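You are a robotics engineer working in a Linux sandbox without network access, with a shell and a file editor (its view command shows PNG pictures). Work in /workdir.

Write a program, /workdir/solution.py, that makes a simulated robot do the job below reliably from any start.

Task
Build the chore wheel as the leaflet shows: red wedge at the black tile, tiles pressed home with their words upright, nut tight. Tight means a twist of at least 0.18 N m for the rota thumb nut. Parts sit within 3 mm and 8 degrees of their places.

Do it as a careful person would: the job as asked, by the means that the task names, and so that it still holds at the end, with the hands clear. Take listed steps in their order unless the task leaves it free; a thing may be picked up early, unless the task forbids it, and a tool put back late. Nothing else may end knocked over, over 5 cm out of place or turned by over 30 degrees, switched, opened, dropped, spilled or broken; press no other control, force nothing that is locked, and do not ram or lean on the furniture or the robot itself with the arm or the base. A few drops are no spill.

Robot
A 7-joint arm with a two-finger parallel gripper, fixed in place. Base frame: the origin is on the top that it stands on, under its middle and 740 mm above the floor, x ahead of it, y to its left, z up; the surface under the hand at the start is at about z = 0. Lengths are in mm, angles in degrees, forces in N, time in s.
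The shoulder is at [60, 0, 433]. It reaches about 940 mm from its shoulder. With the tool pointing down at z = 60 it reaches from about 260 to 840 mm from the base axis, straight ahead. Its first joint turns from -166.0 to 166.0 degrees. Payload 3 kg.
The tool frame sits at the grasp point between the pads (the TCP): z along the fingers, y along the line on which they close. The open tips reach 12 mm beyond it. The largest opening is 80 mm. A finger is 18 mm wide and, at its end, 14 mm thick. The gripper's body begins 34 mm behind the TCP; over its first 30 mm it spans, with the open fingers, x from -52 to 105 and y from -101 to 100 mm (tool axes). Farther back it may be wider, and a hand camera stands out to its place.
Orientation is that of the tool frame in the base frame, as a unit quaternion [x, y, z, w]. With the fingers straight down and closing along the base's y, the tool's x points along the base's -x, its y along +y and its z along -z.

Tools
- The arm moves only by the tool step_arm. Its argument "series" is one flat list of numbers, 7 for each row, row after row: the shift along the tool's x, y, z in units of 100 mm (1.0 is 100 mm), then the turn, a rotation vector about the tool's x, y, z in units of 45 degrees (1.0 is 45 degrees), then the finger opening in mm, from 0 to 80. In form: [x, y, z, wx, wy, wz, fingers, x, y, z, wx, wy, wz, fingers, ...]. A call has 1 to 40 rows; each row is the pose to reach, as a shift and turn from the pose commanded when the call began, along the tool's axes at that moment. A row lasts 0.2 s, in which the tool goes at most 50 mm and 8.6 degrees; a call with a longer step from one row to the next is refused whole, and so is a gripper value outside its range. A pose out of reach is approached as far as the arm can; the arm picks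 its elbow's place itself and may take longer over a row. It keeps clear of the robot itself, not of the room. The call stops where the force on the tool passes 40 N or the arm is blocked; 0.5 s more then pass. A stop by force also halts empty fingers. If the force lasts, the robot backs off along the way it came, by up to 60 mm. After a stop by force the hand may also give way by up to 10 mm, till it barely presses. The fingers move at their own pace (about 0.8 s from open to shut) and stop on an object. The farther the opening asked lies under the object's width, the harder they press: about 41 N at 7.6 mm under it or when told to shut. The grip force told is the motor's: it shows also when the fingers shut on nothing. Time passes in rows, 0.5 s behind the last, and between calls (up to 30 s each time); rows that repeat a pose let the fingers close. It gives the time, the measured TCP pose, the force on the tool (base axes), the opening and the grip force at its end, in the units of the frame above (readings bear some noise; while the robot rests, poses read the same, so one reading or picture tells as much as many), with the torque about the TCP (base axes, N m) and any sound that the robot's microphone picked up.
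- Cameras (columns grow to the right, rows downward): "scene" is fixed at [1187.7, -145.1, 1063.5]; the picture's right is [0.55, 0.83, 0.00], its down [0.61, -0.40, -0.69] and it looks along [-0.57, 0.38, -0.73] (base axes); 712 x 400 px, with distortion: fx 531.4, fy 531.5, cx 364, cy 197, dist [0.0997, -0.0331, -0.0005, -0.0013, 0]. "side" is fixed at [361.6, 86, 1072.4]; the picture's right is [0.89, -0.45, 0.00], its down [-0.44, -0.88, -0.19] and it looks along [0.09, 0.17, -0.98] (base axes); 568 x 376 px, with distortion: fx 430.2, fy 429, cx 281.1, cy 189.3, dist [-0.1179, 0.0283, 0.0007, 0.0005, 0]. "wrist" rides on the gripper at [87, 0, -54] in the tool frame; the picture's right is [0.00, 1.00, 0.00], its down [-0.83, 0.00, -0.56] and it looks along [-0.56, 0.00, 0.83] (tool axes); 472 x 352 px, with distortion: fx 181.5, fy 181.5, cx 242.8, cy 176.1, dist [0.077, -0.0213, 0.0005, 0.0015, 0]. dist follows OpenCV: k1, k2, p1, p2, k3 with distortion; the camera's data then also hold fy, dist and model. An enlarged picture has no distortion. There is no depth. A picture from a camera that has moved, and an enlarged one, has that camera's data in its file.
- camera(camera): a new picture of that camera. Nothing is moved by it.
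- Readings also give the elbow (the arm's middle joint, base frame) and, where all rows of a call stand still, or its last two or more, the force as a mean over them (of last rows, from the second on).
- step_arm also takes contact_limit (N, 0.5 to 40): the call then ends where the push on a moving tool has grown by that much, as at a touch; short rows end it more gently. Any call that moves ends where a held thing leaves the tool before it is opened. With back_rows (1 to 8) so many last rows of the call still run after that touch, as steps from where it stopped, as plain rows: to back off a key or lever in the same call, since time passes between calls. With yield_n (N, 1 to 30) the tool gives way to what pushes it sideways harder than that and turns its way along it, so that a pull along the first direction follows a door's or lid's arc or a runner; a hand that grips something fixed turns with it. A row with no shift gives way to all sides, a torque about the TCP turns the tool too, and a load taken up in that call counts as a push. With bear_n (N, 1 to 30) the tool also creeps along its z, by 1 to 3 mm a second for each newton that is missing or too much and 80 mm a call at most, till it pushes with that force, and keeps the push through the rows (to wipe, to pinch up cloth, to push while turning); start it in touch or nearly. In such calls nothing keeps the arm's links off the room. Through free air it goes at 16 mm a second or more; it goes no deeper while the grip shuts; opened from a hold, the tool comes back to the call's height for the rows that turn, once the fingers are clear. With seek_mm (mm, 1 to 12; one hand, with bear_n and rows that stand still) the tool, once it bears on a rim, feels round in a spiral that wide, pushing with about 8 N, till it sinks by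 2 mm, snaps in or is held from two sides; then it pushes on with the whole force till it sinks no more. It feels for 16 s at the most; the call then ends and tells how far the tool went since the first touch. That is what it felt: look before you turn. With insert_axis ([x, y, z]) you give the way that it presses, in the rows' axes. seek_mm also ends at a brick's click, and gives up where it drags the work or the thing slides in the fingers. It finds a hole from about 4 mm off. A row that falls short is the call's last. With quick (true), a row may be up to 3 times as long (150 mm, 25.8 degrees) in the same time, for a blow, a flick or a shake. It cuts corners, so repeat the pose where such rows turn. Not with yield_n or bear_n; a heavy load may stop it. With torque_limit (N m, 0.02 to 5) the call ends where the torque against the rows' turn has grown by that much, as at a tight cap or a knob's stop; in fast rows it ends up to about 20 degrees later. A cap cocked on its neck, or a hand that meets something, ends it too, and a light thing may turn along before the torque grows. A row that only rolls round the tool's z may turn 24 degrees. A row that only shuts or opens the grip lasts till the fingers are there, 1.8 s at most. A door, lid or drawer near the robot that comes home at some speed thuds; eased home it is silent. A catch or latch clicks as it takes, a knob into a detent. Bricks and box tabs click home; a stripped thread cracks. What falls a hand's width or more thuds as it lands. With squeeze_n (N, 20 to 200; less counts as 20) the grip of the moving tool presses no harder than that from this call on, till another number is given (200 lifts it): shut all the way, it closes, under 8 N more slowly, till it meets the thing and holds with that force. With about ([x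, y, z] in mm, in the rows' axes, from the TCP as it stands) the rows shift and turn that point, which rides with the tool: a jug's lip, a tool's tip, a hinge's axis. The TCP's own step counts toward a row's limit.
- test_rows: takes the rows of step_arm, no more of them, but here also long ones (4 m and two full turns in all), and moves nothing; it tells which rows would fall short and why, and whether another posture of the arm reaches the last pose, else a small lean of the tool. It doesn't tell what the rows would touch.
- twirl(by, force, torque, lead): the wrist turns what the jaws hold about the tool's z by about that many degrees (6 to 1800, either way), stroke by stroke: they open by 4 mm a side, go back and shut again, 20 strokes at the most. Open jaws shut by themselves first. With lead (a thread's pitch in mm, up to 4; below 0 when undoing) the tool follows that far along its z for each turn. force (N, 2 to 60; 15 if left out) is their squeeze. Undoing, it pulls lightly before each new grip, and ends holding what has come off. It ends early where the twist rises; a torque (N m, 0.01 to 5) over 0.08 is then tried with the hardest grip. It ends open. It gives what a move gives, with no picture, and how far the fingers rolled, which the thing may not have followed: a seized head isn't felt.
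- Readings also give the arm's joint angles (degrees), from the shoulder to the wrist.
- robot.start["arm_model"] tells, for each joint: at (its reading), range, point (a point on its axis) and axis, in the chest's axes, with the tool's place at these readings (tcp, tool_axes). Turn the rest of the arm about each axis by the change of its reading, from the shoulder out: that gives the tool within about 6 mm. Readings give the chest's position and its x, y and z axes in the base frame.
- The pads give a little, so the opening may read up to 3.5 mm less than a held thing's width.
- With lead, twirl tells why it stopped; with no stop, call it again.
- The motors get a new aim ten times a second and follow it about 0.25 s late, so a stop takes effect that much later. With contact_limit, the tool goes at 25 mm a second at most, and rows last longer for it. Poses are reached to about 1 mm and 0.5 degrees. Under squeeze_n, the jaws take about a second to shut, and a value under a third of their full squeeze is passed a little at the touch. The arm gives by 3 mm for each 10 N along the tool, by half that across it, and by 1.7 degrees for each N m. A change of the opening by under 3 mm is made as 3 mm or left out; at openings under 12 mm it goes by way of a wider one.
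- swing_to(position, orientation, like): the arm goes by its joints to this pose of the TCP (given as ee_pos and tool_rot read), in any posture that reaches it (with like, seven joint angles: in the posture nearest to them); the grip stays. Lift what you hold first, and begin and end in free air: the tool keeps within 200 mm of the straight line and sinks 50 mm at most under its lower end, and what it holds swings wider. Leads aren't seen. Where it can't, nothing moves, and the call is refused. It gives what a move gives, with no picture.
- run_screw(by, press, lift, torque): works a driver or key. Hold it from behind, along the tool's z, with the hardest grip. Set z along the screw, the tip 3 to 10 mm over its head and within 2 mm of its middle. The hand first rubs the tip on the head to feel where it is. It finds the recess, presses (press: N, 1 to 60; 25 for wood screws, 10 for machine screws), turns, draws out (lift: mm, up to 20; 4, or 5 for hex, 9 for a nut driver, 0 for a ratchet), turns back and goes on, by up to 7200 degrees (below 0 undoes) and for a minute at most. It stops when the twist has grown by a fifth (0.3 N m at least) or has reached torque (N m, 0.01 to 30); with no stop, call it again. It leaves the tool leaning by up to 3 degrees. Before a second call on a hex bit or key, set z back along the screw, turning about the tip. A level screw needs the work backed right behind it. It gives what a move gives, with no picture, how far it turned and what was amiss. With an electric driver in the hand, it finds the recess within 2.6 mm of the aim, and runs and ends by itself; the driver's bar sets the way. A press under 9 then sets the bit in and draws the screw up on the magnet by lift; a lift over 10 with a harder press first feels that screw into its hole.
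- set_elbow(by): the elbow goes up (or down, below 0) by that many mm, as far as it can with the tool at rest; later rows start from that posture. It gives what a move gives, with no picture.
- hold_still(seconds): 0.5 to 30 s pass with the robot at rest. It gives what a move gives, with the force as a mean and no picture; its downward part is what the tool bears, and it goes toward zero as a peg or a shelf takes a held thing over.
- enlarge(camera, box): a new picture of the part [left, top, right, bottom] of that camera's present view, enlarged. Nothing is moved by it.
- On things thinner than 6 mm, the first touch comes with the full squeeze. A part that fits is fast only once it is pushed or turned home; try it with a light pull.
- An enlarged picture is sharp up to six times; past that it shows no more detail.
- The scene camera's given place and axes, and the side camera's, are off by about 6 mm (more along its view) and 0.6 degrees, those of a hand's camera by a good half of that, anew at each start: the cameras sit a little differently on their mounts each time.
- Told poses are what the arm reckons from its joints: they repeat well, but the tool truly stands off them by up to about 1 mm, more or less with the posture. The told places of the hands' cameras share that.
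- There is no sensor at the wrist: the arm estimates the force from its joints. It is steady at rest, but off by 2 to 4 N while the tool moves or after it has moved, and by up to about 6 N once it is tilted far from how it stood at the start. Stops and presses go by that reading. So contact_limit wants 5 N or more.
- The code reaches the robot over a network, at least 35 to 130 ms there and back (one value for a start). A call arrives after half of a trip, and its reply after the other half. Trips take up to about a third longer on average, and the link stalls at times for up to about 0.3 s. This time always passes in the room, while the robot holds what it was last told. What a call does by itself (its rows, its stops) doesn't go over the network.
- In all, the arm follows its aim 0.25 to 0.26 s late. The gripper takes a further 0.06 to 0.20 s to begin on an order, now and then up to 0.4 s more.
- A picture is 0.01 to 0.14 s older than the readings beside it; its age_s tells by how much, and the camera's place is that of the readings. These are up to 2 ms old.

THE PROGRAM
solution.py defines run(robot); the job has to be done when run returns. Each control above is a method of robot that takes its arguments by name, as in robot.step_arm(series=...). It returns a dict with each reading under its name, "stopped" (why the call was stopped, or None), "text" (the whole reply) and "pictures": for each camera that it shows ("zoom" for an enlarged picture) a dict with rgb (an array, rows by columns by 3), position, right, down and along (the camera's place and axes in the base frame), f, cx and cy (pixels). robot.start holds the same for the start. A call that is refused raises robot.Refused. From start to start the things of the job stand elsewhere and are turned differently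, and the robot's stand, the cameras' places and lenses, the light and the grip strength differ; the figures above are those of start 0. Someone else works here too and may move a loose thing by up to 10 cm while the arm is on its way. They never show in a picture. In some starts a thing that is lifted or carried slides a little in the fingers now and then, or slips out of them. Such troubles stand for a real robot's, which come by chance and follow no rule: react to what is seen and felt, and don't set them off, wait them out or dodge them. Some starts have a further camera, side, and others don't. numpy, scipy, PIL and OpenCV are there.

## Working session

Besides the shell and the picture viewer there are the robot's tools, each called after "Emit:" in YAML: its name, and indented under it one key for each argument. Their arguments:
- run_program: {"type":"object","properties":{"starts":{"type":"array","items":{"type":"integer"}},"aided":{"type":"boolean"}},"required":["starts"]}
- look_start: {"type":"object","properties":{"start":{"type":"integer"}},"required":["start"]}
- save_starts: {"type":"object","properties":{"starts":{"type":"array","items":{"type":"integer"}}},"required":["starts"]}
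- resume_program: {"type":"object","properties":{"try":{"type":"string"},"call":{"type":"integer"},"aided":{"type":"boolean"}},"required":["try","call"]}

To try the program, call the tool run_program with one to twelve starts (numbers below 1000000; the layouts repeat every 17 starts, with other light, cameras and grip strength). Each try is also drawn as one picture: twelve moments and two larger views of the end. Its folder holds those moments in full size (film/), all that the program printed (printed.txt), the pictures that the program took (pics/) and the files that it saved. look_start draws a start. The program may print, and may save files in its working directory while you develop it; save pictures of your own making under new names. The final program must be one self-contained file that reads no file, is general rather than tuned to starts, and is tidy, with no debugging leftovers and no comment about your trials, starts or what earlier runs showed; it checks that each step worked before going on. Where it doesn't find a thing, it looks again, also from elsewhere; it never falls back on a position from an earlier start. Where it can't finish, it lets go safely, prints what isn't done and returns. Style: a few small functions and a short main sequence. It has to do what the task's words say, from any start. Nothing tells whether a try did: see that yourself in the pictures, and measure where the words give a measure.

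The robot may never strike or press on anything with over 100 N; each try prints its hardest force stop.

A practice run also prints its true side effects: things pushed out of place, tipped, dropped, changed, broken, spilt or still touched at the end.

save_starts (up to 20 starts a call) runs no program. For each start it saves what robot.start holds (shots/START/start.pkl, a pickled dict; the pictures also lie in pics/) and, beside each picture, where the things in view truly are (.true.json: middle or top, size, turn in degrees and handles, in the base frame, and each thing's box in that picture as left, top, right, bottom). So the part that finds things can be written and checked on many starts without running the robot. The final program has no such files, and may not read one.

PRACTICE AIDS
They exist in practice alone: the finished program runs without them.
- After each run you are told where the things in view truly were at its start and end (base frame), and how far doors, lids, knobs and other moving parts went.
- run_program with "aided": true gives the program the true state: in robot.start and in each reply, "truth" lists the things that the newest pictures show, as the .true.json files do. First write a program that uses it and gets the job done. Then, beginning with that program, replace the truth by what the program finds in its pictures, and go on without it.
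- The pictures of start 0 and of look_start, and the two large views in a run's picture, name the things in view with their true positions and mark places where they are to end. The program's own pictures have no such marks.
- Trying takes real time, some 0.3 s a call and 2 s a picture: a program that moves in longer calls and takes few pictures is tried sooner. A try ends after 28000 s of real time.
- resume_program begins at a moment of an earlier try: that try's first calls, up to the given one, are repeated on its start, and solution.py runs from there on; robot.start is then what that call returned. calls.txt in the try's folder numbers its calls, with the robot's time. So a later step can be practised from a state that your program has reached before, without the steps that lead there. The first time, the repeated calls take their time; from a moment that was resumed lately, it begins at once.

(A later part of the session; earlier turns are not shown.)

```bash
cd /workdir && cat runs/038_start60/log.txt | cut -c1-220 | head -150
```

```text
  [1] board_spots<find_board<set_up [-1.3   2.12 -1.47 -0.23  0.03  1.57] 0.85
  [2] board_spots<find_board<set_up [ 2.62  0.25 -2.55  0.03 -0.01 -0.36] 0.38
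  [3] board_spots<find_board<set_up [ 3.19 -4.12  1.47 -0.12  0.16 -1.53] 0.44
  [4] board_spots<find_board<set_up [ 2.36 -0.7  -1.6   0.05 -0.16  0.21] 0.37
OVERLOOK [274.7  290.12  -0.  ] True t 11.2
  [5] find_board<set_up [-0.51  0.35 -2.62  0.12  0.13  2.01] 0.81
BOARD [276.7  292.97   0.  ] 2.0141486663340293 spin 0
!! setting up - the board was not made out
OVERLOOK [276.7  292.97   0.  ] True t 49.0
  [6] find_board<set_up [-0.27 -0.18 -2.68  0.07  0.23  1.79] 0.81
BOARD [268.93 245.29   0.  ] 1.7866380108572524 spin 0
CALIB [272.05 245.04   0.02] 1.7456491767810685 [ 85.31   0.51 -56.46]
OVERLOOK [  1.87 246.81   0.  ] True t 85.0
  [7] recognise<survey<set_up [ 0.27 -0.23  0.79  0.01 -0.   -0.12] 0.88
SEEN disc (array([  5.14, 365.08,   3.79]), np.float64(-0.1), np.float64(0.0), np.float32(1.0))
  [8] recognise<survey<set_up [-1.    0.25  0.53 -0.   -0.01 -0.72] 0.91
SEEN spacer (array([ 72.88, 238.06,   3.53]), np.float64(-0.7), np.float64(0.0), np.float32(1.0))
  [9] recognise<survey<set_up [-0.47  0.41  0.62 -0.02  0.03 -0.05] 0.92
SEEN cap (array([-63.11, 238.21,   3.62]), np.float64(-0.0), np.float64(0.0), np.float32(1.0))
  [10] recognise<survey<set_up [-0.04 -0.51  1.4  -0.01 -0.01 -1.53] 0.69
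SEEN nut (array([  4.83, 238.8 ,   4.4 ]), np.float64(-1.5), np.float64(0.0), np.float32(1.0))
OVERLOOK [541.62 263.26  -0.  ] True t 100.8
  [11] recognise<survey<set_up [-0.45  0.98  0.86 -0.06 -0.03  0.69] 0.87
SEEN purple tile (array([648.44, 307.68,   3.86]), np.float64(85.7), np.float64(0.1), np.float32(0.84))
  [12] recognise<survey<set_up [ 0.19  0.47  0.92 -0.06 -0.04  0.71] 0.86
SEEN green tile (array([654.96, 393.58,   3.92]), np.float64(85.7), np.float64(0.1), np.float32(0.85))
  [13] recognise<survey<set_up [1.36 0.91 0.64 0.03 0.01 0.73] 0.92
SEEN blue wedge (array([538.23, 312.16,   3.64]), np.float64(-4.3), np.float64(0.0), np.float32(1.0))
  [14] recognise<survey<set_up [ 0.42 -1.81  0.51  0.03  0.01  0.79] 0.89
SEEN yellow wedge (array([544.38, 393.21,   3.51]), np.float64(-4.2), np.float64(0.0), np.float32(1.0))
  [15] recognise<survey<set_up [ 0.85  2.25  1.08 -0.02  0.01  0.64] 0.92
SEEN red wedge (array([532.14, 231.21,   4.08]), np.float64(-4.4), np.float64(0.0), np.float32(1.0))
  [16] recognise<survey<set_up [ 0.44 -0.33  0.42  0.03  0.    0.49] 0.82
SEEN black tile (array([642.21, 221.78,   3.42]), np.float64(85.5), np.float64(0.0), np.float32(0.86))
GRASP purple tile yaw 0 lean 20 24 [664.    27.6   27.48  85.69] t 100.8
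  [17] recognise<pick [-0.5   0.92  0.84  0.   -0.05 -0.12] 0.95
SEEN purple tile (array([647.49, 307.27,   4.7 ]), np.float64(85.6), np.float64(0.1), np.float32(0.82))
    feel<pick [647.8 307.5  28.9] F [1.1, 1.3, 1.0] w 35.2 j [142, 29, 53, -64] t 119.0 
    pick [647.5 307.5  29. ] F [1.1, 1.2, 1.1] w 35.2 j [142, 29, 53, -64] t 120.1 
  [18] pick [-0.    0.01  0.33 -0.01 -0.09  0.02] 0.94
    grip<pick [647.6 307.6  29.1] F [1.2, 1.7, 1.8] w 23.0 j [142, 29, 53, -64] t 121.4 
  [19] see_board<bring<fit_in [ 2.32 -0.03 -0.1  -0.07 -0.02  0.29] 0.89
  [20] see_held<bring<fit_in [-0.49  0.16  0.5  -0.04  0.03  0.13] 0.88
  [21] see_held<bring<fit_in [-1.6   0.16  0.72 -0.05  0.67  0.16] 0.89
  [22] see_board<see_seat<bring [-1.18 -0.2   0.47 -0.04 -0.05 -0.08] 0.94
    go<bring [-0.24  0.24  9.79  0.17 -0.08 -0.02] F [-0.4, 0.7, 0.4] w 23.0 j [144, 96, 41, -28] t 132.8 
    go<bring [-0.24  0.24  9.79  0.17 -0.08 -0.02] F [-0.5, 0.7, 0.4] w 23.0 j [144, 96, 41, -28] t 134.1 
    go<bring [-0.39  0.44  8.79 -0.3   0.07 -0.05] F [-0.9, 0.1, 1.0] w 23.0 j [144, 96, 41, -27] t 135.5 
    feel<insert [-0.64  0.56  0.19 -0.08 -0.07 -0.09] F [-3.1, -1.9, 3.1] w 23.0 j [145, 98, 42, -29] t 137.4 heard: snap
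  [23] see_held<insert<fit_in [ 0. -0.  0. -0. -0. -0.] 0
  [24] see_held<insert<fit_in [ 0. -0.  0. -0. -0. -0.] 0
  [25] see_held<insert<fit_in [ 0. -0.  0. -0. -0. -0.] 0
  [26] see_held<insert<fit_in [ 0. -0.  0. -0. -0. -0.] 0
!! purple tile - it was not made out in the fingers
    back_out<recover [-0.53  0.55  0.19 -0.1  -0.07 -0.2 ] F [-3.1, -1.4, 1.1] w 23.0 j [145, 98, 42, -29] t 138.7 
    feel<back_out [ 0.35  0.13 47.89 -0.09  0.29 -0.2 ] F [0.3, -1.1, 0.0] w 23.0 j [136, 86, 38, -21] t 141.5 heard: pop | stopped in row 11: touch
    feel<back_out [-0.78  1.07 79.59 -0.21 -0.18 -0.18] F [1.0, 0.0, -1.4] w 23.0 j [126, 74, 33, -11] t 143.5 
    unwind<recover [ 70.24  94.4  121.27   9.66 -18.67  52.76] F [0.1, -1.2, 1.0] w 23.0 j [-3, 3, 6, -2] t 149.0 
OVERLOOK [272.95 245.11   0.  ] True t 153.4
  [27] find_board<recover [ 1.77  3.52  0.15  0.03  0.07 -1.15] 0.76
BOARD [264.93 240.7    0.37] 1.8542050746822936 spin 0
!! purple tile - there is no way to its place
    back_out<recover [141.57 121.47 256.82  -2.98   7.54  47.1 ] F [-0.1, -0.5, -0.6] w 23.0 j [-7, 0, 71, 0] t 156.6 
    feel<put_down [478.99 124.26  -9.47   0.06  -0.15  83.85] F [1.0, -2.3, -0.2] w 22.8 j [-9, -10, 50, -45] t 165.8 stopped in row 11: touch
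    feel<put_down [478.89 124.37  -9.77   0.08  -0.15  83.93] F [0.5, -2.1, -0.3] w 22.8 j [-9, -10, 50, -45] t 167.1 stopped in row 4: touch
    grip<let_go [478.89 124.37  -9.77   0.08  -0.15  83.93] F [0.7, -2.3, -0.4] w 32.7 j [-9, -10, 50, -45] t 168.2 
    let_go<put_down [647.7 307.3  37.5] F [0.2, -1.8, -1.6] w 32.7 j [-9, -10, 50, -45] t 168.9 
    grip<let_go [648.2 307.1  93.2] F [0.5, -0.2, 0.5] w 80.0 j [-9, -11, 53, -46] t 171.8 
    unwind<recover [609.4 287.5 164.9] F [1.2, -0.6, 0.7] w 80.0 j [-1, 1, 34, 0] t 175.8 
OVERLOOK [264.93 240.7    0.  ] True t 181.4
  [28] find_board<recover [ 0.41  2.04 -0.02  0.01  0.03 -1.21] 0.78
BOARD [265.36 240.26   0.37] 1.786762937735295 spin 0
OVERLOOK [647.47 307.27   0.  ] True t 187.9
  [29] recognise<survey<find [ 0.79 -0.16  0.97 -0.    0.    0.5 ] 0.97
SEEN purple tile (array([647.44, 305.05,   3.97]), np.float64(85.5), np.float64(0.0), np.float32(0.84))
  [30] recognise<survey<find [-0.82  0.03  1.2   0.   -0.03  0.6 ] 0.9
SEEN green tile (array([653.46, 393.26,   4.2 ]), np.float64(85.6), np.float64(0.0), np.float32(0.85))
  [31] recognise<survey<find [3.29 0.14 0.71 0.   0.03 0.5 ] 0.86
SEEN blue wedge (array([536.75, 312.08,   3.71]), np.float64(-4.5), np.float64(0.0), np.float32(1.0))
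  [32] recognise<survey<find [-0.48 -0.43  0.28  0.    0.03  0.65] 0.9
SEEN black tile (array([640.41, 221.57,   3.28]), np.float64(85.7), np.float64(0.0), np.float32(0.86))
GRASP purple tile yaw 0 lean 20 24 [661.92  27.44  27.59  85.5 ] t 187.9
  [33] recognise<pick [-0.13 -0.15  0.71 -0.   -0.04  0.02] 0.95
SEEN purple tile (array([647.58, 304.93,   4.69]), np.float64(85.5), np.float64(0.0), np.float32(0.81))
    feel<pick [648.1 305.5  28.4] F [0.5, 0.3, -0.1] w 35.2 j [3, -24, 52, -38] t 201.3 
    pick [647.9 305.6  28.5] F [0.5, 0.3, -0.1] w 35.2 j [3, -24, 52, -38] t 202.5 
  [34] pick [ 0.04 -0.03  0.19 -0.01 -0.08 -0.02] 0.93
    grip<pick [647.9 305.6  28.4] F [0.4, 0.3, -0.1] w 23.0 j [3, -24, 52, -38] t 203.7 
  [35] see_board<bring<fit_in [ 2.04 -0.44 -0.04 -0.03  0.01  0.41] 0.91
  [36] see_held<bring<fit_in [-0.65  0.04  0.48 -0.02  0.   -0.13] 0.86
  [37] see_held<bring<fit_in [-1.8   0.05  0.86 -0.1   0.36 -0.14] 0.89
  [38] see_board<see_seat<bring [-2.28 -0.17  0.21  0.11  0.02 -0.37] 0.94
    go<bring [ 0.38 -0.1   9.25  0.12 -0.18  0.06] F [0.3, 0.8, -1.1] w 23.0 j [30, 77, -2, -27] t 215.0 
    feel<insert [ 0.38  0.01  0.95  0.12 -0.18  0.06] F [1.3, 1.3, 5.8] w 23.0 j [32, 79, -5, -30] t 217.0 
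  [39] see_held<insert<fit_in [-0. -0.  0. -0.  0. -0.] 0
  [40] see_held<insert<fit_in [-0. -0.  0. -0.  0. -0.] 0
  [41] see_held<insert<fit_in [-0. -0.  0. -0.  0. -0.] 0
  [42] see_held<insert<fit_in [-0. -0.  0. -0.  0. -0.] 0
!! purple tile - it was not made out in the fingers
    back_out<recover [ 0.43 -0.09  1.05  0.11 -0.29  0.06] F [1.5, 1.1, 4.4] w 23.0 j [32, 79, -5, -31] t 218.3 
    feel<back_out [ 1.28  0.14 81.55  0.09 -0.29 -0.05] F [-0.5, -0.8, -0.5] w 23.0 j [12, 58, 18, -2] t 222.2 
    go<unwind [  0.95   0.35 108.95   0.11  -0.41   0.06] F [-0.6, -0.2, -1.1] w 23.0 j [-86, 75, 46, -9] t 225.2 out of reach, approached as far as the arm can: row 3 (row 3: the arm would meet the robot's body; short b
OVERLOOK [265.07 239.74   0.  ] False t 225.2
  [43] board_spots<find_board<recover [ 0.42  1.28 -0.92 -0.31  0.06  1.13] 0.82
  [44] board_spots<find_board<recover [ 2.52 -3.88 -2.62  0.07 -0.   -0.45] 0.37
  [45] board_spots<find_board<recover [-2.94 -0.34 -1.05  0.   -0.01 -1.28] 0.35
  [46] board_spots<find_board<recover [-2.82 -1.96 -2.53 -0.01  0.05 -0.49] 0.31
OVERLOOK [260.42 237.28  -0.  ] False t 225.2
OVERLOOK [ 35.88 322.52  -0.  ] False t 225.2
OVERLOOK [581.28 313.53  -0.  ] False t 225.2
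OVERLOOK [510.   0.   0.] False t 225.2
OVERLOOK [428.62 258.11   0.  ] False t 225.2
OVERLOOK [ 428.62 -258.11    0.  ] False t 225.2
OVERLOOK [213.91 422.86   0.  ] False t 225.2
OVERLOOK [ 213.91 -422.86    0.  ] False t 225.2
!! purple tile - the board was not found
    back_out<recover [  1.15   0.29 108.85  -0.    -0.4    0.08] F [-0.5, 0.0, -1.2] w 23.0 j [-86, 75, 46, -9] t 234.3 
    feel<put_down [478.36 122.9  -13.97   0.34  -0.06  83.95] F [-1.1, -1.4, 2.3] w 23.0 j [-46, 40, 57, -70] t 244.2 stopped in row 12: touch
    feel<put_down [478.56 122.75 -13.97   0.07  -0.18  83.91] F [-0.8, -2.1, 1.7] w 23.0 j [-46, 40, 56, -70] t 245.3 stopped in row 3: touch
    grip<let_go [478.56 122.75 -13.97   0.07  -0.18  83.91] F [-0.5, -2.0, 1.3] w 32.9 j [-46, 40, 56, -70] t 246.5 
    let_go<put_down [648.  304.6  33. ] F [-1.1, -1.9, 0.5] w 32.9 j [-46, 40, 57, -70] t 247.2 
    grip<let_go [647.6 304.9  88.8] F [0.9, 0.2, 0.3] w 80.0 j [-48, 37, 59, -71] t 250.1 
    unwind<recover [610.7 285.4 164.9] F [0.3, -1.4, -0.1] w 80.0 j [-1, 1, 34, -1] t 254.7 
OVERLOOK [265.07 239.74   0.  ] True t 260.3
  [47] find_board<recover [ 0.32  3.29  0.15  0.04  0.06 -1.21] 0.77
BOARD [265.35 240.55   0.59] 1.7932532874107365 spin 0
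OVERLOOK [647.61 304.97   0.  ] True t 266.8
  [48] recognise<survey<find [-0.35  0.9   0.95 -0.    0.    0.78] 0.97
SEEN purple tile (array([646.68, 304.7 ,   3.95]), np.float64(85.8), np.float64(0.0), np.float32(0.84))
  [49] recognise<survey<find [ 0.02  0.61  1.21  0.   -0.03  0.6 ] 0.91
SEEN green tile (array([653.23, 393.34,   4.21]), np.float64(85.6), np.float64(0.0), np.float32(0.85))
  [50] recognise<survey<find [ 2.71  0.96  0.76 -0.    0.03  0.51] 0.86
SEEN blue wedge (array([536.52, 312.13,   3.76]), np.float64(-4.5), np.float64(0.0), np.float32(1.0))
  [51] recognise<survey<find [0.37 0.16 0.37 0.   0.02 0.66] 0.89
SEEN black tile (array([640.16, 221.66,   3.37]), np.float64(85.7), np.float64(0.0), np.float32(0.86))
GRASP purple tile yaw 0 lean 20 24 [661.09  27.45  27.57  85.78] t 266.8
  [52] recognise<pick [ 0.05 -0.42  0.68 -0.   -0.05  0.01] 0.94
SEEN purple tile (array([647.11, 304.73,   4.63]), np.float64(85.8), np.float64(0.0), np.float32(0.82))
    feel<pick [647.6 304.5  28.2] F [0.3, -0.3, 1.6] w 34.5 j [2, -24, 52, -38] t 280.8 
    pick [647.5 304.6  28.3] F [0.3, -0.3, 1.5] w 34.5 j [2, -24, 52, -38] t 282.0 
  [53] pick [ 0.   -0.08  0.19 -0.01 -0.09 -0.03] 0.93
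    grip<pick [647.4 304.8  28.3] F [0.7, -1.2, 2.0] w 23.0 j [3, -24, 52, -38] t 283.2 
  [54] see_board<bring<fit_in [ 1.68 -0.99 -0.32 -0.08  0.01  0.41] 0.9
  [55] see_held<bring<fit_in [-0.74  0.01  0.11 -0.02 -0.32 -0.34] 0.87
  [56] see_held<bring<fit_in [-2.23  0.02  0.3  -0.16  0.74 -0.47] 0.89
  [57] see_board<see_seat<bring [-0.96 -0.16  0.39  0.1   0.01 -0.06] 0.95
    go<bring [ 0.04 -0.07  9.32  0.01 -0.05 -0.37] F [1.3, 0.9, -0.4] w 23.0 j [26, 78, 2, -26] t 294.6 
    feel<insert [-0.11  0.2   0.12 -0.09 -0.16 -0.24] F [0.1, -0.7, -4.6] w 23.0 j [28, 82, -1, -31] t 296.5 heard: snap
  [58] see_held<insert<fit_in [ 0. -0.  0. -0. -0. -0.] 0
  [59] see_held<insert<fit_in [ 0. -0.  0. -0. -0. -0.] 0
```

```bash
cd /workdir && cat src/d_job.py
```

```text
# ---------------------------------------------------------------- what is where

FINDING_ORDER = sorted(PARTS, key=lambda name: (name in ("black tile", "nut"), name != "disc"))
SEARCH_SPOTS = [(x, y) for y in (10, -170, 130) for x in (-270, 270, 0)]
LEVELS = 3, BOARD_TOP, 38
WHEEL = "spacer", "disc", "wedge", "cap", "nut"


def pivot_at(pose, point):
    return frame(apply(pose, np.array(point, float)))


class World:
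    """What is known of the board, the wheel's spin on it, and the loose, held and built parts."""

    def __init__(self, arm):
        self.arm, self.board, self.leaflet, self.spin = arm, None, None, 0
        self.loose, self.last_seen, self.built, self.held = {}, {}, [], None

    def seat(self, name):
        return self.board @ at(yaw=0 if "tile" in name else self.spin) @ PARTS[name].seat

    def missing(self):
        return [name for name in PARTS if name not in self.built]

    def assembly(self, *kinds, without=None):
        """The board with all that is built on it, or just the built things of these kinds."""
        shape = Shape().add(BOARD.shape, np.eye(4)) if not kinds or "board" in kinds else Shape()
        for name in self.built:
            if name != without and (not kinds or name.split()[-1] in kinds):
                shape.add(PARTS[name].shape, inv(self.board) @ self.seat(name))
        return shape

    def clearance(self, tool, opening, skip):
        """The room between the hand and all that is known, but for one loose part."""
        points = apply(tool, hand_points(opening))
        things = [(self.assembly(), self.board), (LEAFLET, self.leaflet)]
        things += [(PARTS[name].shape, pose) for name, pose in self.loose.items() if name != skip]
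        rooms = [shape.distance(apply(inv(pose), points)) for shape, pose in things]
        return min(STAND.distance(points) - 4, 8 * (points[:, 2].min() + 0.5), *rooms)

    def height(self, name):
        """How far the held part's underside is above its seat: under its handle, or at a tile's highest corner."""
        points = oblong(56, 24) if "tile" in name else [PARTS[name].handle]
        return max((inv(self.seat(name)) @ self.arm.pose @ self.held @ at(*point))[2, 3] for point in points)

    # ------------------------------------------------------------ the board

    def board_spots(self):
        """Where to look for the board: where it was, where the fixed cameras suggest, and all round."""
        if self.board is not None:
            yield self.board[:3, 3] * [1, 1, 0]
        view = View(self.arm.robot.camera(camera="scene")["pictures"]["scene"])
        guesses = [refine([view], BOARD.shape, guess, [4, 4, 5, 0.3, 0.3, 2])
                   for _, guess in sightings(view, BOARD, np.array([200, 0, 0]), 900, 4)]
        for pose, _ in sorted(guesses, key=lambda guess: -guess[1])[:3]:
            yield pose[:3, 3] * [1, 1, 0]
        for bearing in (0, 35, -35, 70, -70):
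            yield np.r_[SHOULDER, 0] + 450 * at(yaw=bearing)[:3, 0]

    def find_board(self, name=None):
        for side, spot in enumerate(self.board_spots()):
            view = self.arm.overlook(spot, side)
            for _, guess in sightings(view, BOARD, spot, 300, 2.5) if view else []:
                pose, support = refine([view], self.assembly("board", "tile"), guess, [4, 4, 3, 0.2, 0.2, 2],
                                       blockers=self.in_hand(name) + [(self.assembly(*WHEEL), guess)])
                if support > 0.6:
                    old = np.eye(4) if self.board is None else self.board
                    self.board = at(*pose[:2, 3], old[2, 3], yaw_of(pose) - yaw_of(old)) @ frame(axes=old[:3, :3])
                    self.leaflet = self.board if self.leaflet is None else self.leaflet
                    return self.see_wheel([view], name, range(-60, 61, 15))
        raise Trouble("the board was not found")

    def calibrate(self):
        """Finds the board's exact pose and the camera's true place on the hand, from several sides."""
        arm, views = self.arm, []
        bearing = polar(self.board)[1]
        for turn, lean, height in ((0, 25, 190), (-75, 5, 190), (-20, 0, 115), (70, 10, 130), (150, 5, 170)):
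            arm.travel(tool_at(self.board[:3, 3] + [0, 0, height], bearing + turn, lean))
            views.append(arm.look())

        def poses_for(values):
            board = self.board @ twist(values[:6])
            return [view.pose @ inv(view.pose @ twist(values[6:])) @ board for view in views]

        values, support = fit(views, BOARD.shape, poses_for, [4, 4, 0.25, 0.05, 0.05, 1, 3, 3, 4, 0.3, 0.3, 0.3],
                              shares=(1, 0.6, 0.3, 0.15, 0, 0, 0))
        if support < 0.55:
            raise Trouble("the board was not made out")
        self.board, arm.camera = self.board @ twist(values[:6]), arm.camera @ twist(values[6:])

    def in_hand(self, name):
        return [] if self.held is None else [(PARTS[name].shape, self.arm.pose @ self.held)]

    def see_wheel(self, views, name, turns=(0,)):
        """Measures the wheel's spin; gives the shift by which it sits off the stud's axis."""
        if "disc" not in self.built:
            return np.eye(4)
        wheel, middle = self.assembly("disc", "wedge"), pivot_at(self.board, (0, 0, 40))
        blockers = self.in_hand(name) + [(self.assembly("cap", "nut"), self.board)]
        fits = [refine(views, wheel, self.board @ at(yaw=turn), [0.4, 0.4, 0.4, 0.2, 0.2, 6], middle, blockers)
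                for turn in turns]
        pose, _ = max(fits, key=lambda one: one[1] - gap(self.board, one[0])[1] / 1000)
        turn = yaw_of(inv(self.board) @ pose)
        self.spin += turn
        return pose @ inv(self.board @ at(yaw=turn))

    def see_board(self, name, views):
        """Measures the board anew, most of all at this part's seat; gives what see_wheel gives."""
        part = PARTS[name]
        blockers = self.in_hand(name) + [(self.assembly(*WHEEL), self.board)]
        board, support = refine(views, self.assembly("board", "tile"), self.board, [3, 3, 1, 0.15, 0.15, 1.5],
                                pivot_at(self.seat(name), (*part.handle, part.entry)), blockers)
        if support < 0.5:
            raise Trouble("the board is not where it was")
        self.board = board
        return self.see_wheel(views, name)

    # ------------------------------------------------------------ the parts

    def recognise(self, name, guess, doubt):
        """Takes a close look for a loose part near the guess; notes its pose and gives the view if it is there."""
        part = PARTS[name]
        view = self.arm.look(apply(guess, part.corners(4 * doubt)))
        middle = guess @ at(*part.handle, part.face)
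        pose, support = refine([view], part.shape, guess, [doubt, doubt, 0.8, 0.1, 0.1, 4], middle)
        if support < (0.55 if name == "nut" else 0.68):
            tipped, rival = refine([view], part.shape, guess, [doubt, doubt, 6, 8, 8, 4], middle)
            pose, support = (tipped, rival) if rival > support + 0.12 else (pose, support)
        if part.word:
            pose = max((pose, pose @ at(yaw=180)), key=lambda way: likeness_at(view, part, way))
        self.loose.pop(name, None)
        if support > (0.4 if part.word else 0.55) and likeness_at(view, part, pose) > 0.58:
            self.loose[name], self.last_seen[name] = pose, apply(pose, np.r_[part.handle, 0])
            return view

    def could_lie(self, name, pose):
        """Whether the part would rest on something there, and clear of all else."""
        middle = pose @ at(*PARTS[name].handle, 6)
        things = [(PARTS[other].shape, place) for other, place in self.loose.items()] + [(self.assembly(), self.board)]
        room, behind = (min(shape.distance((inv(place) @ middle)[None, :3, 3]) for shape, place in some)
                        for some in (things, [(LEAFLET, self.leaflet @ at(0, 25)), (LEAFLET, self.leaflet @ at(0, 200))]))
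        return min(room, behind) > 0 and (pose[2, 3] < 10 or room < 20)

    def survey(self, spot, side=0, wanted=None):
        """Looks down on the spot and notes the loose parts that lie round it."""
        view = self.arm.overlook(spot * [1, 1, 0], side)
        if view is None:
            return
        self.loose = {name: pose for name, pose in self.loose.items() if norm(self.last_seen[name] - spot) > 130}
        for name in FINDING_ORDER:
            for level in LEVELS if name == wanted else LEVELS[:1]:
                if name not in self.loose and name not in self.built:
                    any(score > 0.55 and self.could_lie(name, guess) and self.recognise(name, guess, 2.5)
                        for score, guess in sightings(view, PARTS[name], np.r_[spot[:2], level], SIGHT, 1.5))

    def find(self, name):
        """Looks for a loose part where it was last seen, and then all round the board."""
        spots = [apply(self.board, np.array([x, y, 0])) for x, y in SEARCH_SPOTS]
        near = self.last_seen.get(name, self.board[:3, 3])
        for side, spot in enumerate([near, near] + sorted(spots, key=lambda spot: norm(spot - near))):
            if name not in self.loose:
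                self.survey(spot, side, name)
        if name not in self.loose:
            raise Trouble("it was not found")

    def see_held(self, name):
        """Measures how the part sits in the fingers: as it did, unless it fits much better elsewhere."""
        arm, part = self.arm, PARTS[name]
        if arm.width < 5:
            raise Trouble("it is not in the fingers")
        guess, blockers = arm.pose @ self.held, [(self.assembly(), self.board)]
        for margin in (7, 25):
            views = [arm.look(apply(guess, part.corners(margin)))]
            (pose, support), (slid, rival) = (refine(views, part.shape, guess, spreads, arm.pose, blockers) for spreads in (
                [0.4, 0.8, 0.4, 0.5, 0.7, 0.7], margin * np.array([0.25, 0.1, 0.3, 0.15, 0.5, 0.5])))
            if max(support, rival) > (0.6 if margin < 10 else 0.5):
                self.held = inv(arm.pose) @ (slid if rival > support + 0.07 else pose)
                return
        raise Trouble("it was not made out in the fingers")

    def see_seat(self, name):
        """Measures the board in a wide and a close picture of the part's seat; gives the wheel's shift and the views."""
        part, seat = PARTS[name], self.seat(name)
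        points = PARTS["disc"].corners(4) if "wedge" in name else part.corners(15)
        views = [self.arm.look(), self.arm.look(np.vstack([apply(raised(seat, z), points) for z in (0, part.entry)]))]
        return self.see_board(name, views), views

    def shows_seated(self, name, views, height=0, within=2.2):
        """Whether the views show the part that high above its seat, and true to it."""
        part, guess = PARTS[name], raised(self.seat(name), height)
        middle, blockers = guess @ at(*part.handle), [(self.assembly(without=name), self.board)]
        pose, support = refine(views, part.shape, guess, [1, 1, min(within, 4), 3, 3, 3], middle, blockers)
        off = untwist(inv(middle) @ pose @ at(*part.handle))
        true = norm(off[3:5]) < 6 and abs(off[5]) < 5 if part.period else norm(off[3:5]) < 9
        return support > 0.5 and norm(off[:2]) < 2.6 and abs(off[2]) < within and true

    def sits(self, name, height=0, within=2.2):
        """Looks, from two sides if in doubt, whether the part sits that high above its seat."""
        views = []
        for _ in range(2):
            _, bearing, level, yaw = polar(self.arm.aim)
            if views or level > 240:
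                self.arm.travel(tool_at((*self.last_seen[name][:2], 150), bearing + (100 if yaw < bearing + 40 else -20)))
            views += self.see_seat(name)[1]
            if self.shows_seated(name, views, height, within):
                return True
        return False

    def wedges_sit(self):
        """Whether all wedges are still in their pockets; those that are not count as missing again."""
        _, views = self.see_seat("red wedge")
        strays = [name for name in self.built if "wedge" in name and not (self.shows_seated(name, views) or self.sits(name))]
        self.built = [name for name in self.built if name not in strays]
        return not strays


# ---------------------------------------------------------------- the job

CARRY_HEIGHT, TRIES = 100, 7
HELD_UPRIGHT = "cap", "nut"
RESTS = [(100, 55), (-100, 55), (100, 105), (-100, 105)]


def strain(tool):
    """How awkward the wrist's turn is at this pose of the tool."""
    _, bearing, _, yaw = polar(tool)
    return max(0, abs(yaw - bearing - 45) - 100) / 10 + abs(wrap(yaw - bearing)) / 200


def grasp_on(part, yaw, lean=0):
    drop = 12 * np.cos(np.radians(lean)) + 8.3 * np.sin(np.radians(lean))
    return tool_at((*part.handle, part.tips + drop), yaw, lean)


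class Job(World):
    """The steps of the assembly."""

    def __init__(self, arm):
        super().__init__(arm)
        self.picked, self.taken_from, self.felt_home = None, None, False
        self.tried, self.failures = [], 0

    def set_up(self):
        self.find_board()
        self.calibrate()
        for x, y in SEARCH_SPOTS[:2]:
            self.survey(apply(self.board, np.array([x, y, 0])))

    # ------------------------------------------------------------ picking up

    def grasp_cost(self, name, grasp, width):
        part, start = PARTS[name], self.loose[name]
        room = self.clearance(start @ grasp, width + 10, name)
        eyes = [(tool @ self.arm.camera)[:3, 3] for tool in (start @ grasp, way_up(start @ grasp, 110)[-1])]
        near, far = (STAND.hides(apply(start, part.corners()), eye, 0).mean() for eye in eyes)
        cost = tilt_of(grasp) / 20 + strain(start @ grasp) + max(0, 8 - room) / 2 + near + 8 * far
        cost += 6 * (name in HELD_UPRIGHT and tilt_of(grasp) > 1)
        cost += sum(2 for tool in self.tried if max(gap(tool, start @ grasp)) < 18)
        if part.period == 360:
            goal = self.seat(name) @ grasp
            cost += strain(goal) / 2 + 10 * (self.clearance(goal, width + 8, name) < 0)
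            cost += width / 8 * (abs(wrap(yaw_of(grasp) - 90, 180)) > 1)
        return cost if room > 0 else np.inf

    def choose_grasp(self, name):
        """The tool's pose on the part and the part's width there: clear of all else, and within reach."""
        part = PARTS[name]
        options = [(grasp_on(part, yaw, lean), width) for yaw, width in part.grips
                   for lean in ((42, 47) if name == "spacer" else (0, 20, 33, 40, 47))]
        costs = np.array([self.grasp_cost(name, *option) for option in options])
        for grasp, width in (options[k] for k in np.argsort(costs) if costs[k] < np.inf):
            way = route(self.arm.aim, self.loose[name] @ grasp)
            if part.period == 360:
                way += route(way[-1], self.seat(name) @ grasp)
            if self.arm.reaches(way):
                return grasp, width
        del self.loose[name]
        raise Trouble("there is no way to take hold of it")

    def pick(self, name):
        arm, part = self.arm, PARTS[name]
        arm.opening = 80
        self.find(name)
        expected, (grasp, width) = self.loose[name], self.choose_grasp(name)
        self.tried.append(expected @ grasp)
        arm.travel(way_up(expected @ grasp, 110)[-1])
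        view = self.recognise(name, expected, 4)
        if view is None or max(gap(expected @ grasp, self.loose[name] @ grasp)) > 12:
            raise Trouble("it is not where it was")
        pose, arm.opening = self.loose.pop(name), width + 11
        arm.go(straight(arm.aim, backed(pose @ grasp, 55), backed(pose @ grasp, 25), step=15))
        arm.feel(pose @ grasp, 4)
        arm.follow([arm.aim], settle=2)
        if gap(arm.pose, pose @ grasp)[0] > 4:
            raise Trouble("the fingers met something")
        pose, _ = refine([view, arm.look(apply(pose, part.corners(7)))], part.shape, pose, [1, 1, 0.6, 0.1, 0.1, 1])
        arm.grip(0)
        if abs(arm.width - width + 1) > 4:
            raise Trouble("the fingers missed it")
        self.held, self.picked, self.taken_from = inv(arm.pose) @ pose, name, pose
        self.tried, self.failures, self.felt_home, arm.heard = [], 0, False, ""

    def let_go(self, rise=60):
        arm = self.arm
        arm.grip(arm.width + 10)
        self.held = None
        arm.follow([raised(arm.aim, 4)], settle=0)
        arm.go([raised(arm.aim, rise - 4)], within=12)
        arm.grip(80)

    def put_down(self, name, place):
        """Sets the held part down there, by touch."""
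        goal = place @ inv(self.held)
        self.arm.travel(raised(goal, 15))
        self.arm.feel(raised(goal, -8), 1.5)
        self.let_go(60 if STAND.distance(raised(goal, 60)[None, :3, 3]) > 110 else 8)
        self.loose[name], self.last_seen[name] = place, place[:3, 3]

    # ------------------------------------------------------------ putting in place

    def choose_place(self, name, places):
        """The best of the places, and the turn that the part's symmetry allows, to bring the held part to."""
        options = [(place, at(yaw=turn)) for place in places for turn in np.arange(0, 360, PARTS[name].period or 15)]

        def cost(option):
            goal = option[0] @ option[1] @ inv(self.held)
            away = abs(wrap(yaw_of(goal) - yaw_of(self.leaflet) - 90)) if tilt_of(goal) > 10 else 180
            return strain(goal) + max(0, 6 - self.clearance(goal, self.arm.width + 8, name)) / 2 + max(0, 80 - away) / 40

        for place, turn in sorted(options, key=cost):
            goal = place @ turn @ inv(self.held)
            hover = raised(goal, CARRY_HEIGHT - place[2, 3])
            if self.arm.reaches(route(self.arm.aim, hover, hover[2, 3]) + straight(hover, goal)):
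                return place, turn
        raise Trouble("there is no way to its place")

    def bring(self, name):
        """Carries the held part to just above where it begins to fit."""
        arm, part = self.arm, PARTS[name]
        _, turn = self.choose_place(name, [self.seat(name)])
        out = 5 if "wedge" in name else 0

        def tool(height, out=0):
            return self.seat(name) @ at(0, out, height) @ turn @ inv(self.held)

        high = tool(CARRY_HEIGHT - part.seat[2, 3], out)
        arm.travel(high, high[2, 3])
        self.see_board(name, [arm.look()])
        if part.period == 360:
            arm.go(straight(arm.aim, tool(part.entry + 28, out), step=15))
        self.see_held(name)
        play, _ = self.see_seat(name)
        low, lowest = (np.eye(4) if name == "nut" else play) @ [tool(part.entry + 6, out), tool(part.entry + 3)]
        self.last_seen[name] = apply(self.seat(name), np.r_[part.handle, 0])
        arm.go(straight(arm.aim, low, step=10) + straight(low, lowest, step=2), within=0.45)

    def insert(self, name):
        """Lowers the held part as far as it goes freely, feeling for the way in wherever it catches."""
        arm, rest = self.arm, PARTS[name].rest
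        for attempt in range(4):
            if attempt:
                arm.follow([arm.aim], settle=1, bear_n=8, seek_mm=3, insert_axis=(-arm.pose[2, :3]).tolist())
            arm.feel(raised(arm.pose, rest - 1.8 - self.height(name)), 1.4, 8)
            self.see_held(name)
            if self.height(name) < rest + 1.2:
                return
        raise Trouble("it does not go in")

    def press(self):
        """Pushes down till the tile snaps home; tells whether it has."""
        arm = self.arm
        for limit in (22, 34):
            if "snap" not in arm.heard:
                arm.follow(straight(arm.aim, raised(arm.aim, -16), step=1.2), contact_limit=limit)
        return "snap" in arm.heard

    def press_with_tips(self, name):
        arm = self.arm
        arm.grip(0)
        arm.go([tool_at(apply(self.seat(name), np.array([0, 0, PARTS[name].face + 20])), yaw_of(arm.aim))])
        self.press()
        self.let_go()

    def fit_in(self, name):
        self.bring(name)
        self.insert(name)
        if name == "nut":
            return self.run_down()
        self.felt_home = "tile" not in name or self.press()
        self.let_go()

    def set_aside(self, name):
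        """Sets the held part down on a free corner of the board."""
        place, turn = self.choose_place(name, [self.board @ at(x, y, BOARD_TOP) for x, y in RESTS])
        self.taken_from = place @ turn
        self.put_down(name, place @ turn)

    def take_off(self, name):
        """Lifts the part off the stud again."""
        if name in self.built:
            self.survey(self.board[:3, 3], wanted=self.missing()[0])
            self.built.remove(name)
        if self.held is None and self.sits(name):
            self.loose[name] = self.seat(name)
            self.pick(name)
        if self.held is not None:
            self.set_aside(name)

    # ------------------------------------------------------------ the wheel and its nut

    def straighten_wheel(self, within):
        """Turns the wheel by the red wedge's knob till that wedge is at the black tile."""
        arm, red = self.arm, PARTS["red wedge"]
        for _ in range(3):
            if abs(self.spin) < within:
                return
            seat = self.seat("red wedge")
            grasp = min((raised(grasp_on(red, yaw), 2) for yaw in (90, 270)), key=lambda grasp: strain(seat @ grasp))
            arm.opening = 26
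            arm.travel(raised(seat @ grasp, 50))
            self.see_seat("red wedge")
            arm.feel(self.seat("red wedge") @ grasp, 3)
            arm.grip(0)
            spins = np.linspace(self.spin, 0, int(abs(self.spin) / 2) + 2)
            arm.follow([self.board @ at(yaw=spin) @ red.seat @ grasp for spin in spins], contact_limit=12)
            self.spin = yaw_of(inv(self.board) @ arm.pose @ inv(grasp))
            self.let_go()
            self.see_seat("red wedge")
        if abs(self.spin) > 7:
            raise Trouble("the wheel does not turn into place")

    def run_down(self):
        """Turns the nut down the stud till it is snug."""
        arm, self.held = self.arm, None
        for _ in range(4):
            self.felt_home = arm.twirl(1080, SNUG)
            if self.felt_home or arm.width < 35:
                break
        arm.unwind()

    def reach_for_nut(self, height=0):
        """Lowers the open jaws round the nut on the stud."""
        arm, grasp = self.arm, raised(grasp_on(PARTS["nut"], polar(self.board)[1] - yaw_of(self.board)), height)
        arm.opening = 44
        arm.travel(raised(self.seat("nut") @ grasp, 50))
        self.see_seat("nut")
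        arm.go(straight(arm.aim, raised(self.seat("nut") @ grasp, 20), step=15))
        arm.feel(self.seat("nut") @ grasp)

    def tighten(self, name):
        """Turns the snug nut till its twist is tight, and a little on with a grip too light to strip it."""
        arm = self.arm
        self.reach_for_nut()
        tight = any(arm.twirl(120, TIGHT) for _ in range(5))
        arm.grip(0, squeeze_n=32)
        arm.follow([arm.aim @ at(yaw=turn) for turn in range(2, 13, 2)])
        arm.grip(44)
        arm.unwind()
        if not (tight and self.sits(name) and abs(self.spin) < 8) or "crack" in arm.heard:
            raise Trouble("it is not tight with the wheel in place")

    # ------------------------------------------------------------ the steps, and trying again

    def is_home(self, name):
        """Whether a part let go at its seat sits there; a tile gets the press, the nut the turns that it lacks."""
        seat = apply(self.seat(name), np.r_[PARTS[name].handle, 0])
        if self.held is not None or norm((self.last_seen.get(name, np.inf) - seat)[:2]) > 40:
            return False
        if self.felt_home and self.sits(name):
            return True
        if name == "nut" and self.sits(name, 5, 7):
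            self.reach_for_nut(5)
            self.run_down()
        elif "tile" in name and self.sits(name, 1, 3.5):
            self.press_with_tips(name)
        elif self.felt_home or name == "nut" or "tile" in name:
            return False
        return self.sits(name)

    def add(self, name):
        if self.is_home(name):
            return self.built.append(name)
        if self.held is None:
            if name in ("cap", "nut") and not self.wedges_sit():
                return
            if name == "nut":
                self.straighten_wheel(3)
            self.pick(name)
        if name in HELD_UPRIGHT and tilt_of(self.held) > 8:
            self.set_aside(name)
            self.pick(name)
        self.fit_in(name)
        if not self.is_home(name):
            raise Trouble("it does not sit in its place")
        self.built.append(name)

    def back_out(self, name):
        """Comes clear of the work, and notes whether the part is still in the fingers."""
        arm = self.arm
        arm.follow([arm.aim], settle=2)
        if self.held is not None:
            pose = arm.pose @ self.held
            self.last_seen[name] = apply(pose, np.r_[PARTS[name].handle, 0])
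            if arm.width < 5:
                self.held = None
            elif gap(pose, self.board)[0] < 160 and pose[2, 3] < CARRY_HEIGHT:
                arm.feel(raised(arm.pose, CARRY_HEIGHT - pose[2, 3]), 5, 15)
        if self.held is None and arm.opening == 0:
            arm.grip(arm.width + 10)

    def recover(self, name):
        self.back_out(name)
        self.failures += 1
        if self.held is not None and (self.failures > 1 or name == "disc"):
            self.put_down(name, self.taken_from)
            del self.loose[name]
        self.arm.unwind()
        self.find_board(name)

    def keep_trying(self, step, *name):
        for attempt in range(TRIES):
            try:
                if attempt and name:
                    self.recover(*name)
                return step(*name)
            except (Trouble, self.arm.robot.Refused) as trouble:
                print(*name or ["setting up"], "-", trouble)
        raise Trouble("gave up")

    def build(self):
        """Adds the parts in their order; the cap comes off again for a wedge that has left its pocket."""
        for _ in range(len(PARTS) + 12):
            if "cap" in self.built and any("wedge" in name for name in self.missing()):
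                self.keep_trying(self.take_off, "cap")
            self.keep_trying(self.add, self.missing()[0])
            if not self.missing():
                return
        raise Trouble("the wedges do not stay in place")

    def stand_clear(self):
        """Sets down what is still held and takes the hand up out of the way."""
        self.back_out(self.picked)
        if self.held is not None:
            self.put_down(self.picked, self.taken_from)
        self.arm.unwind()
```

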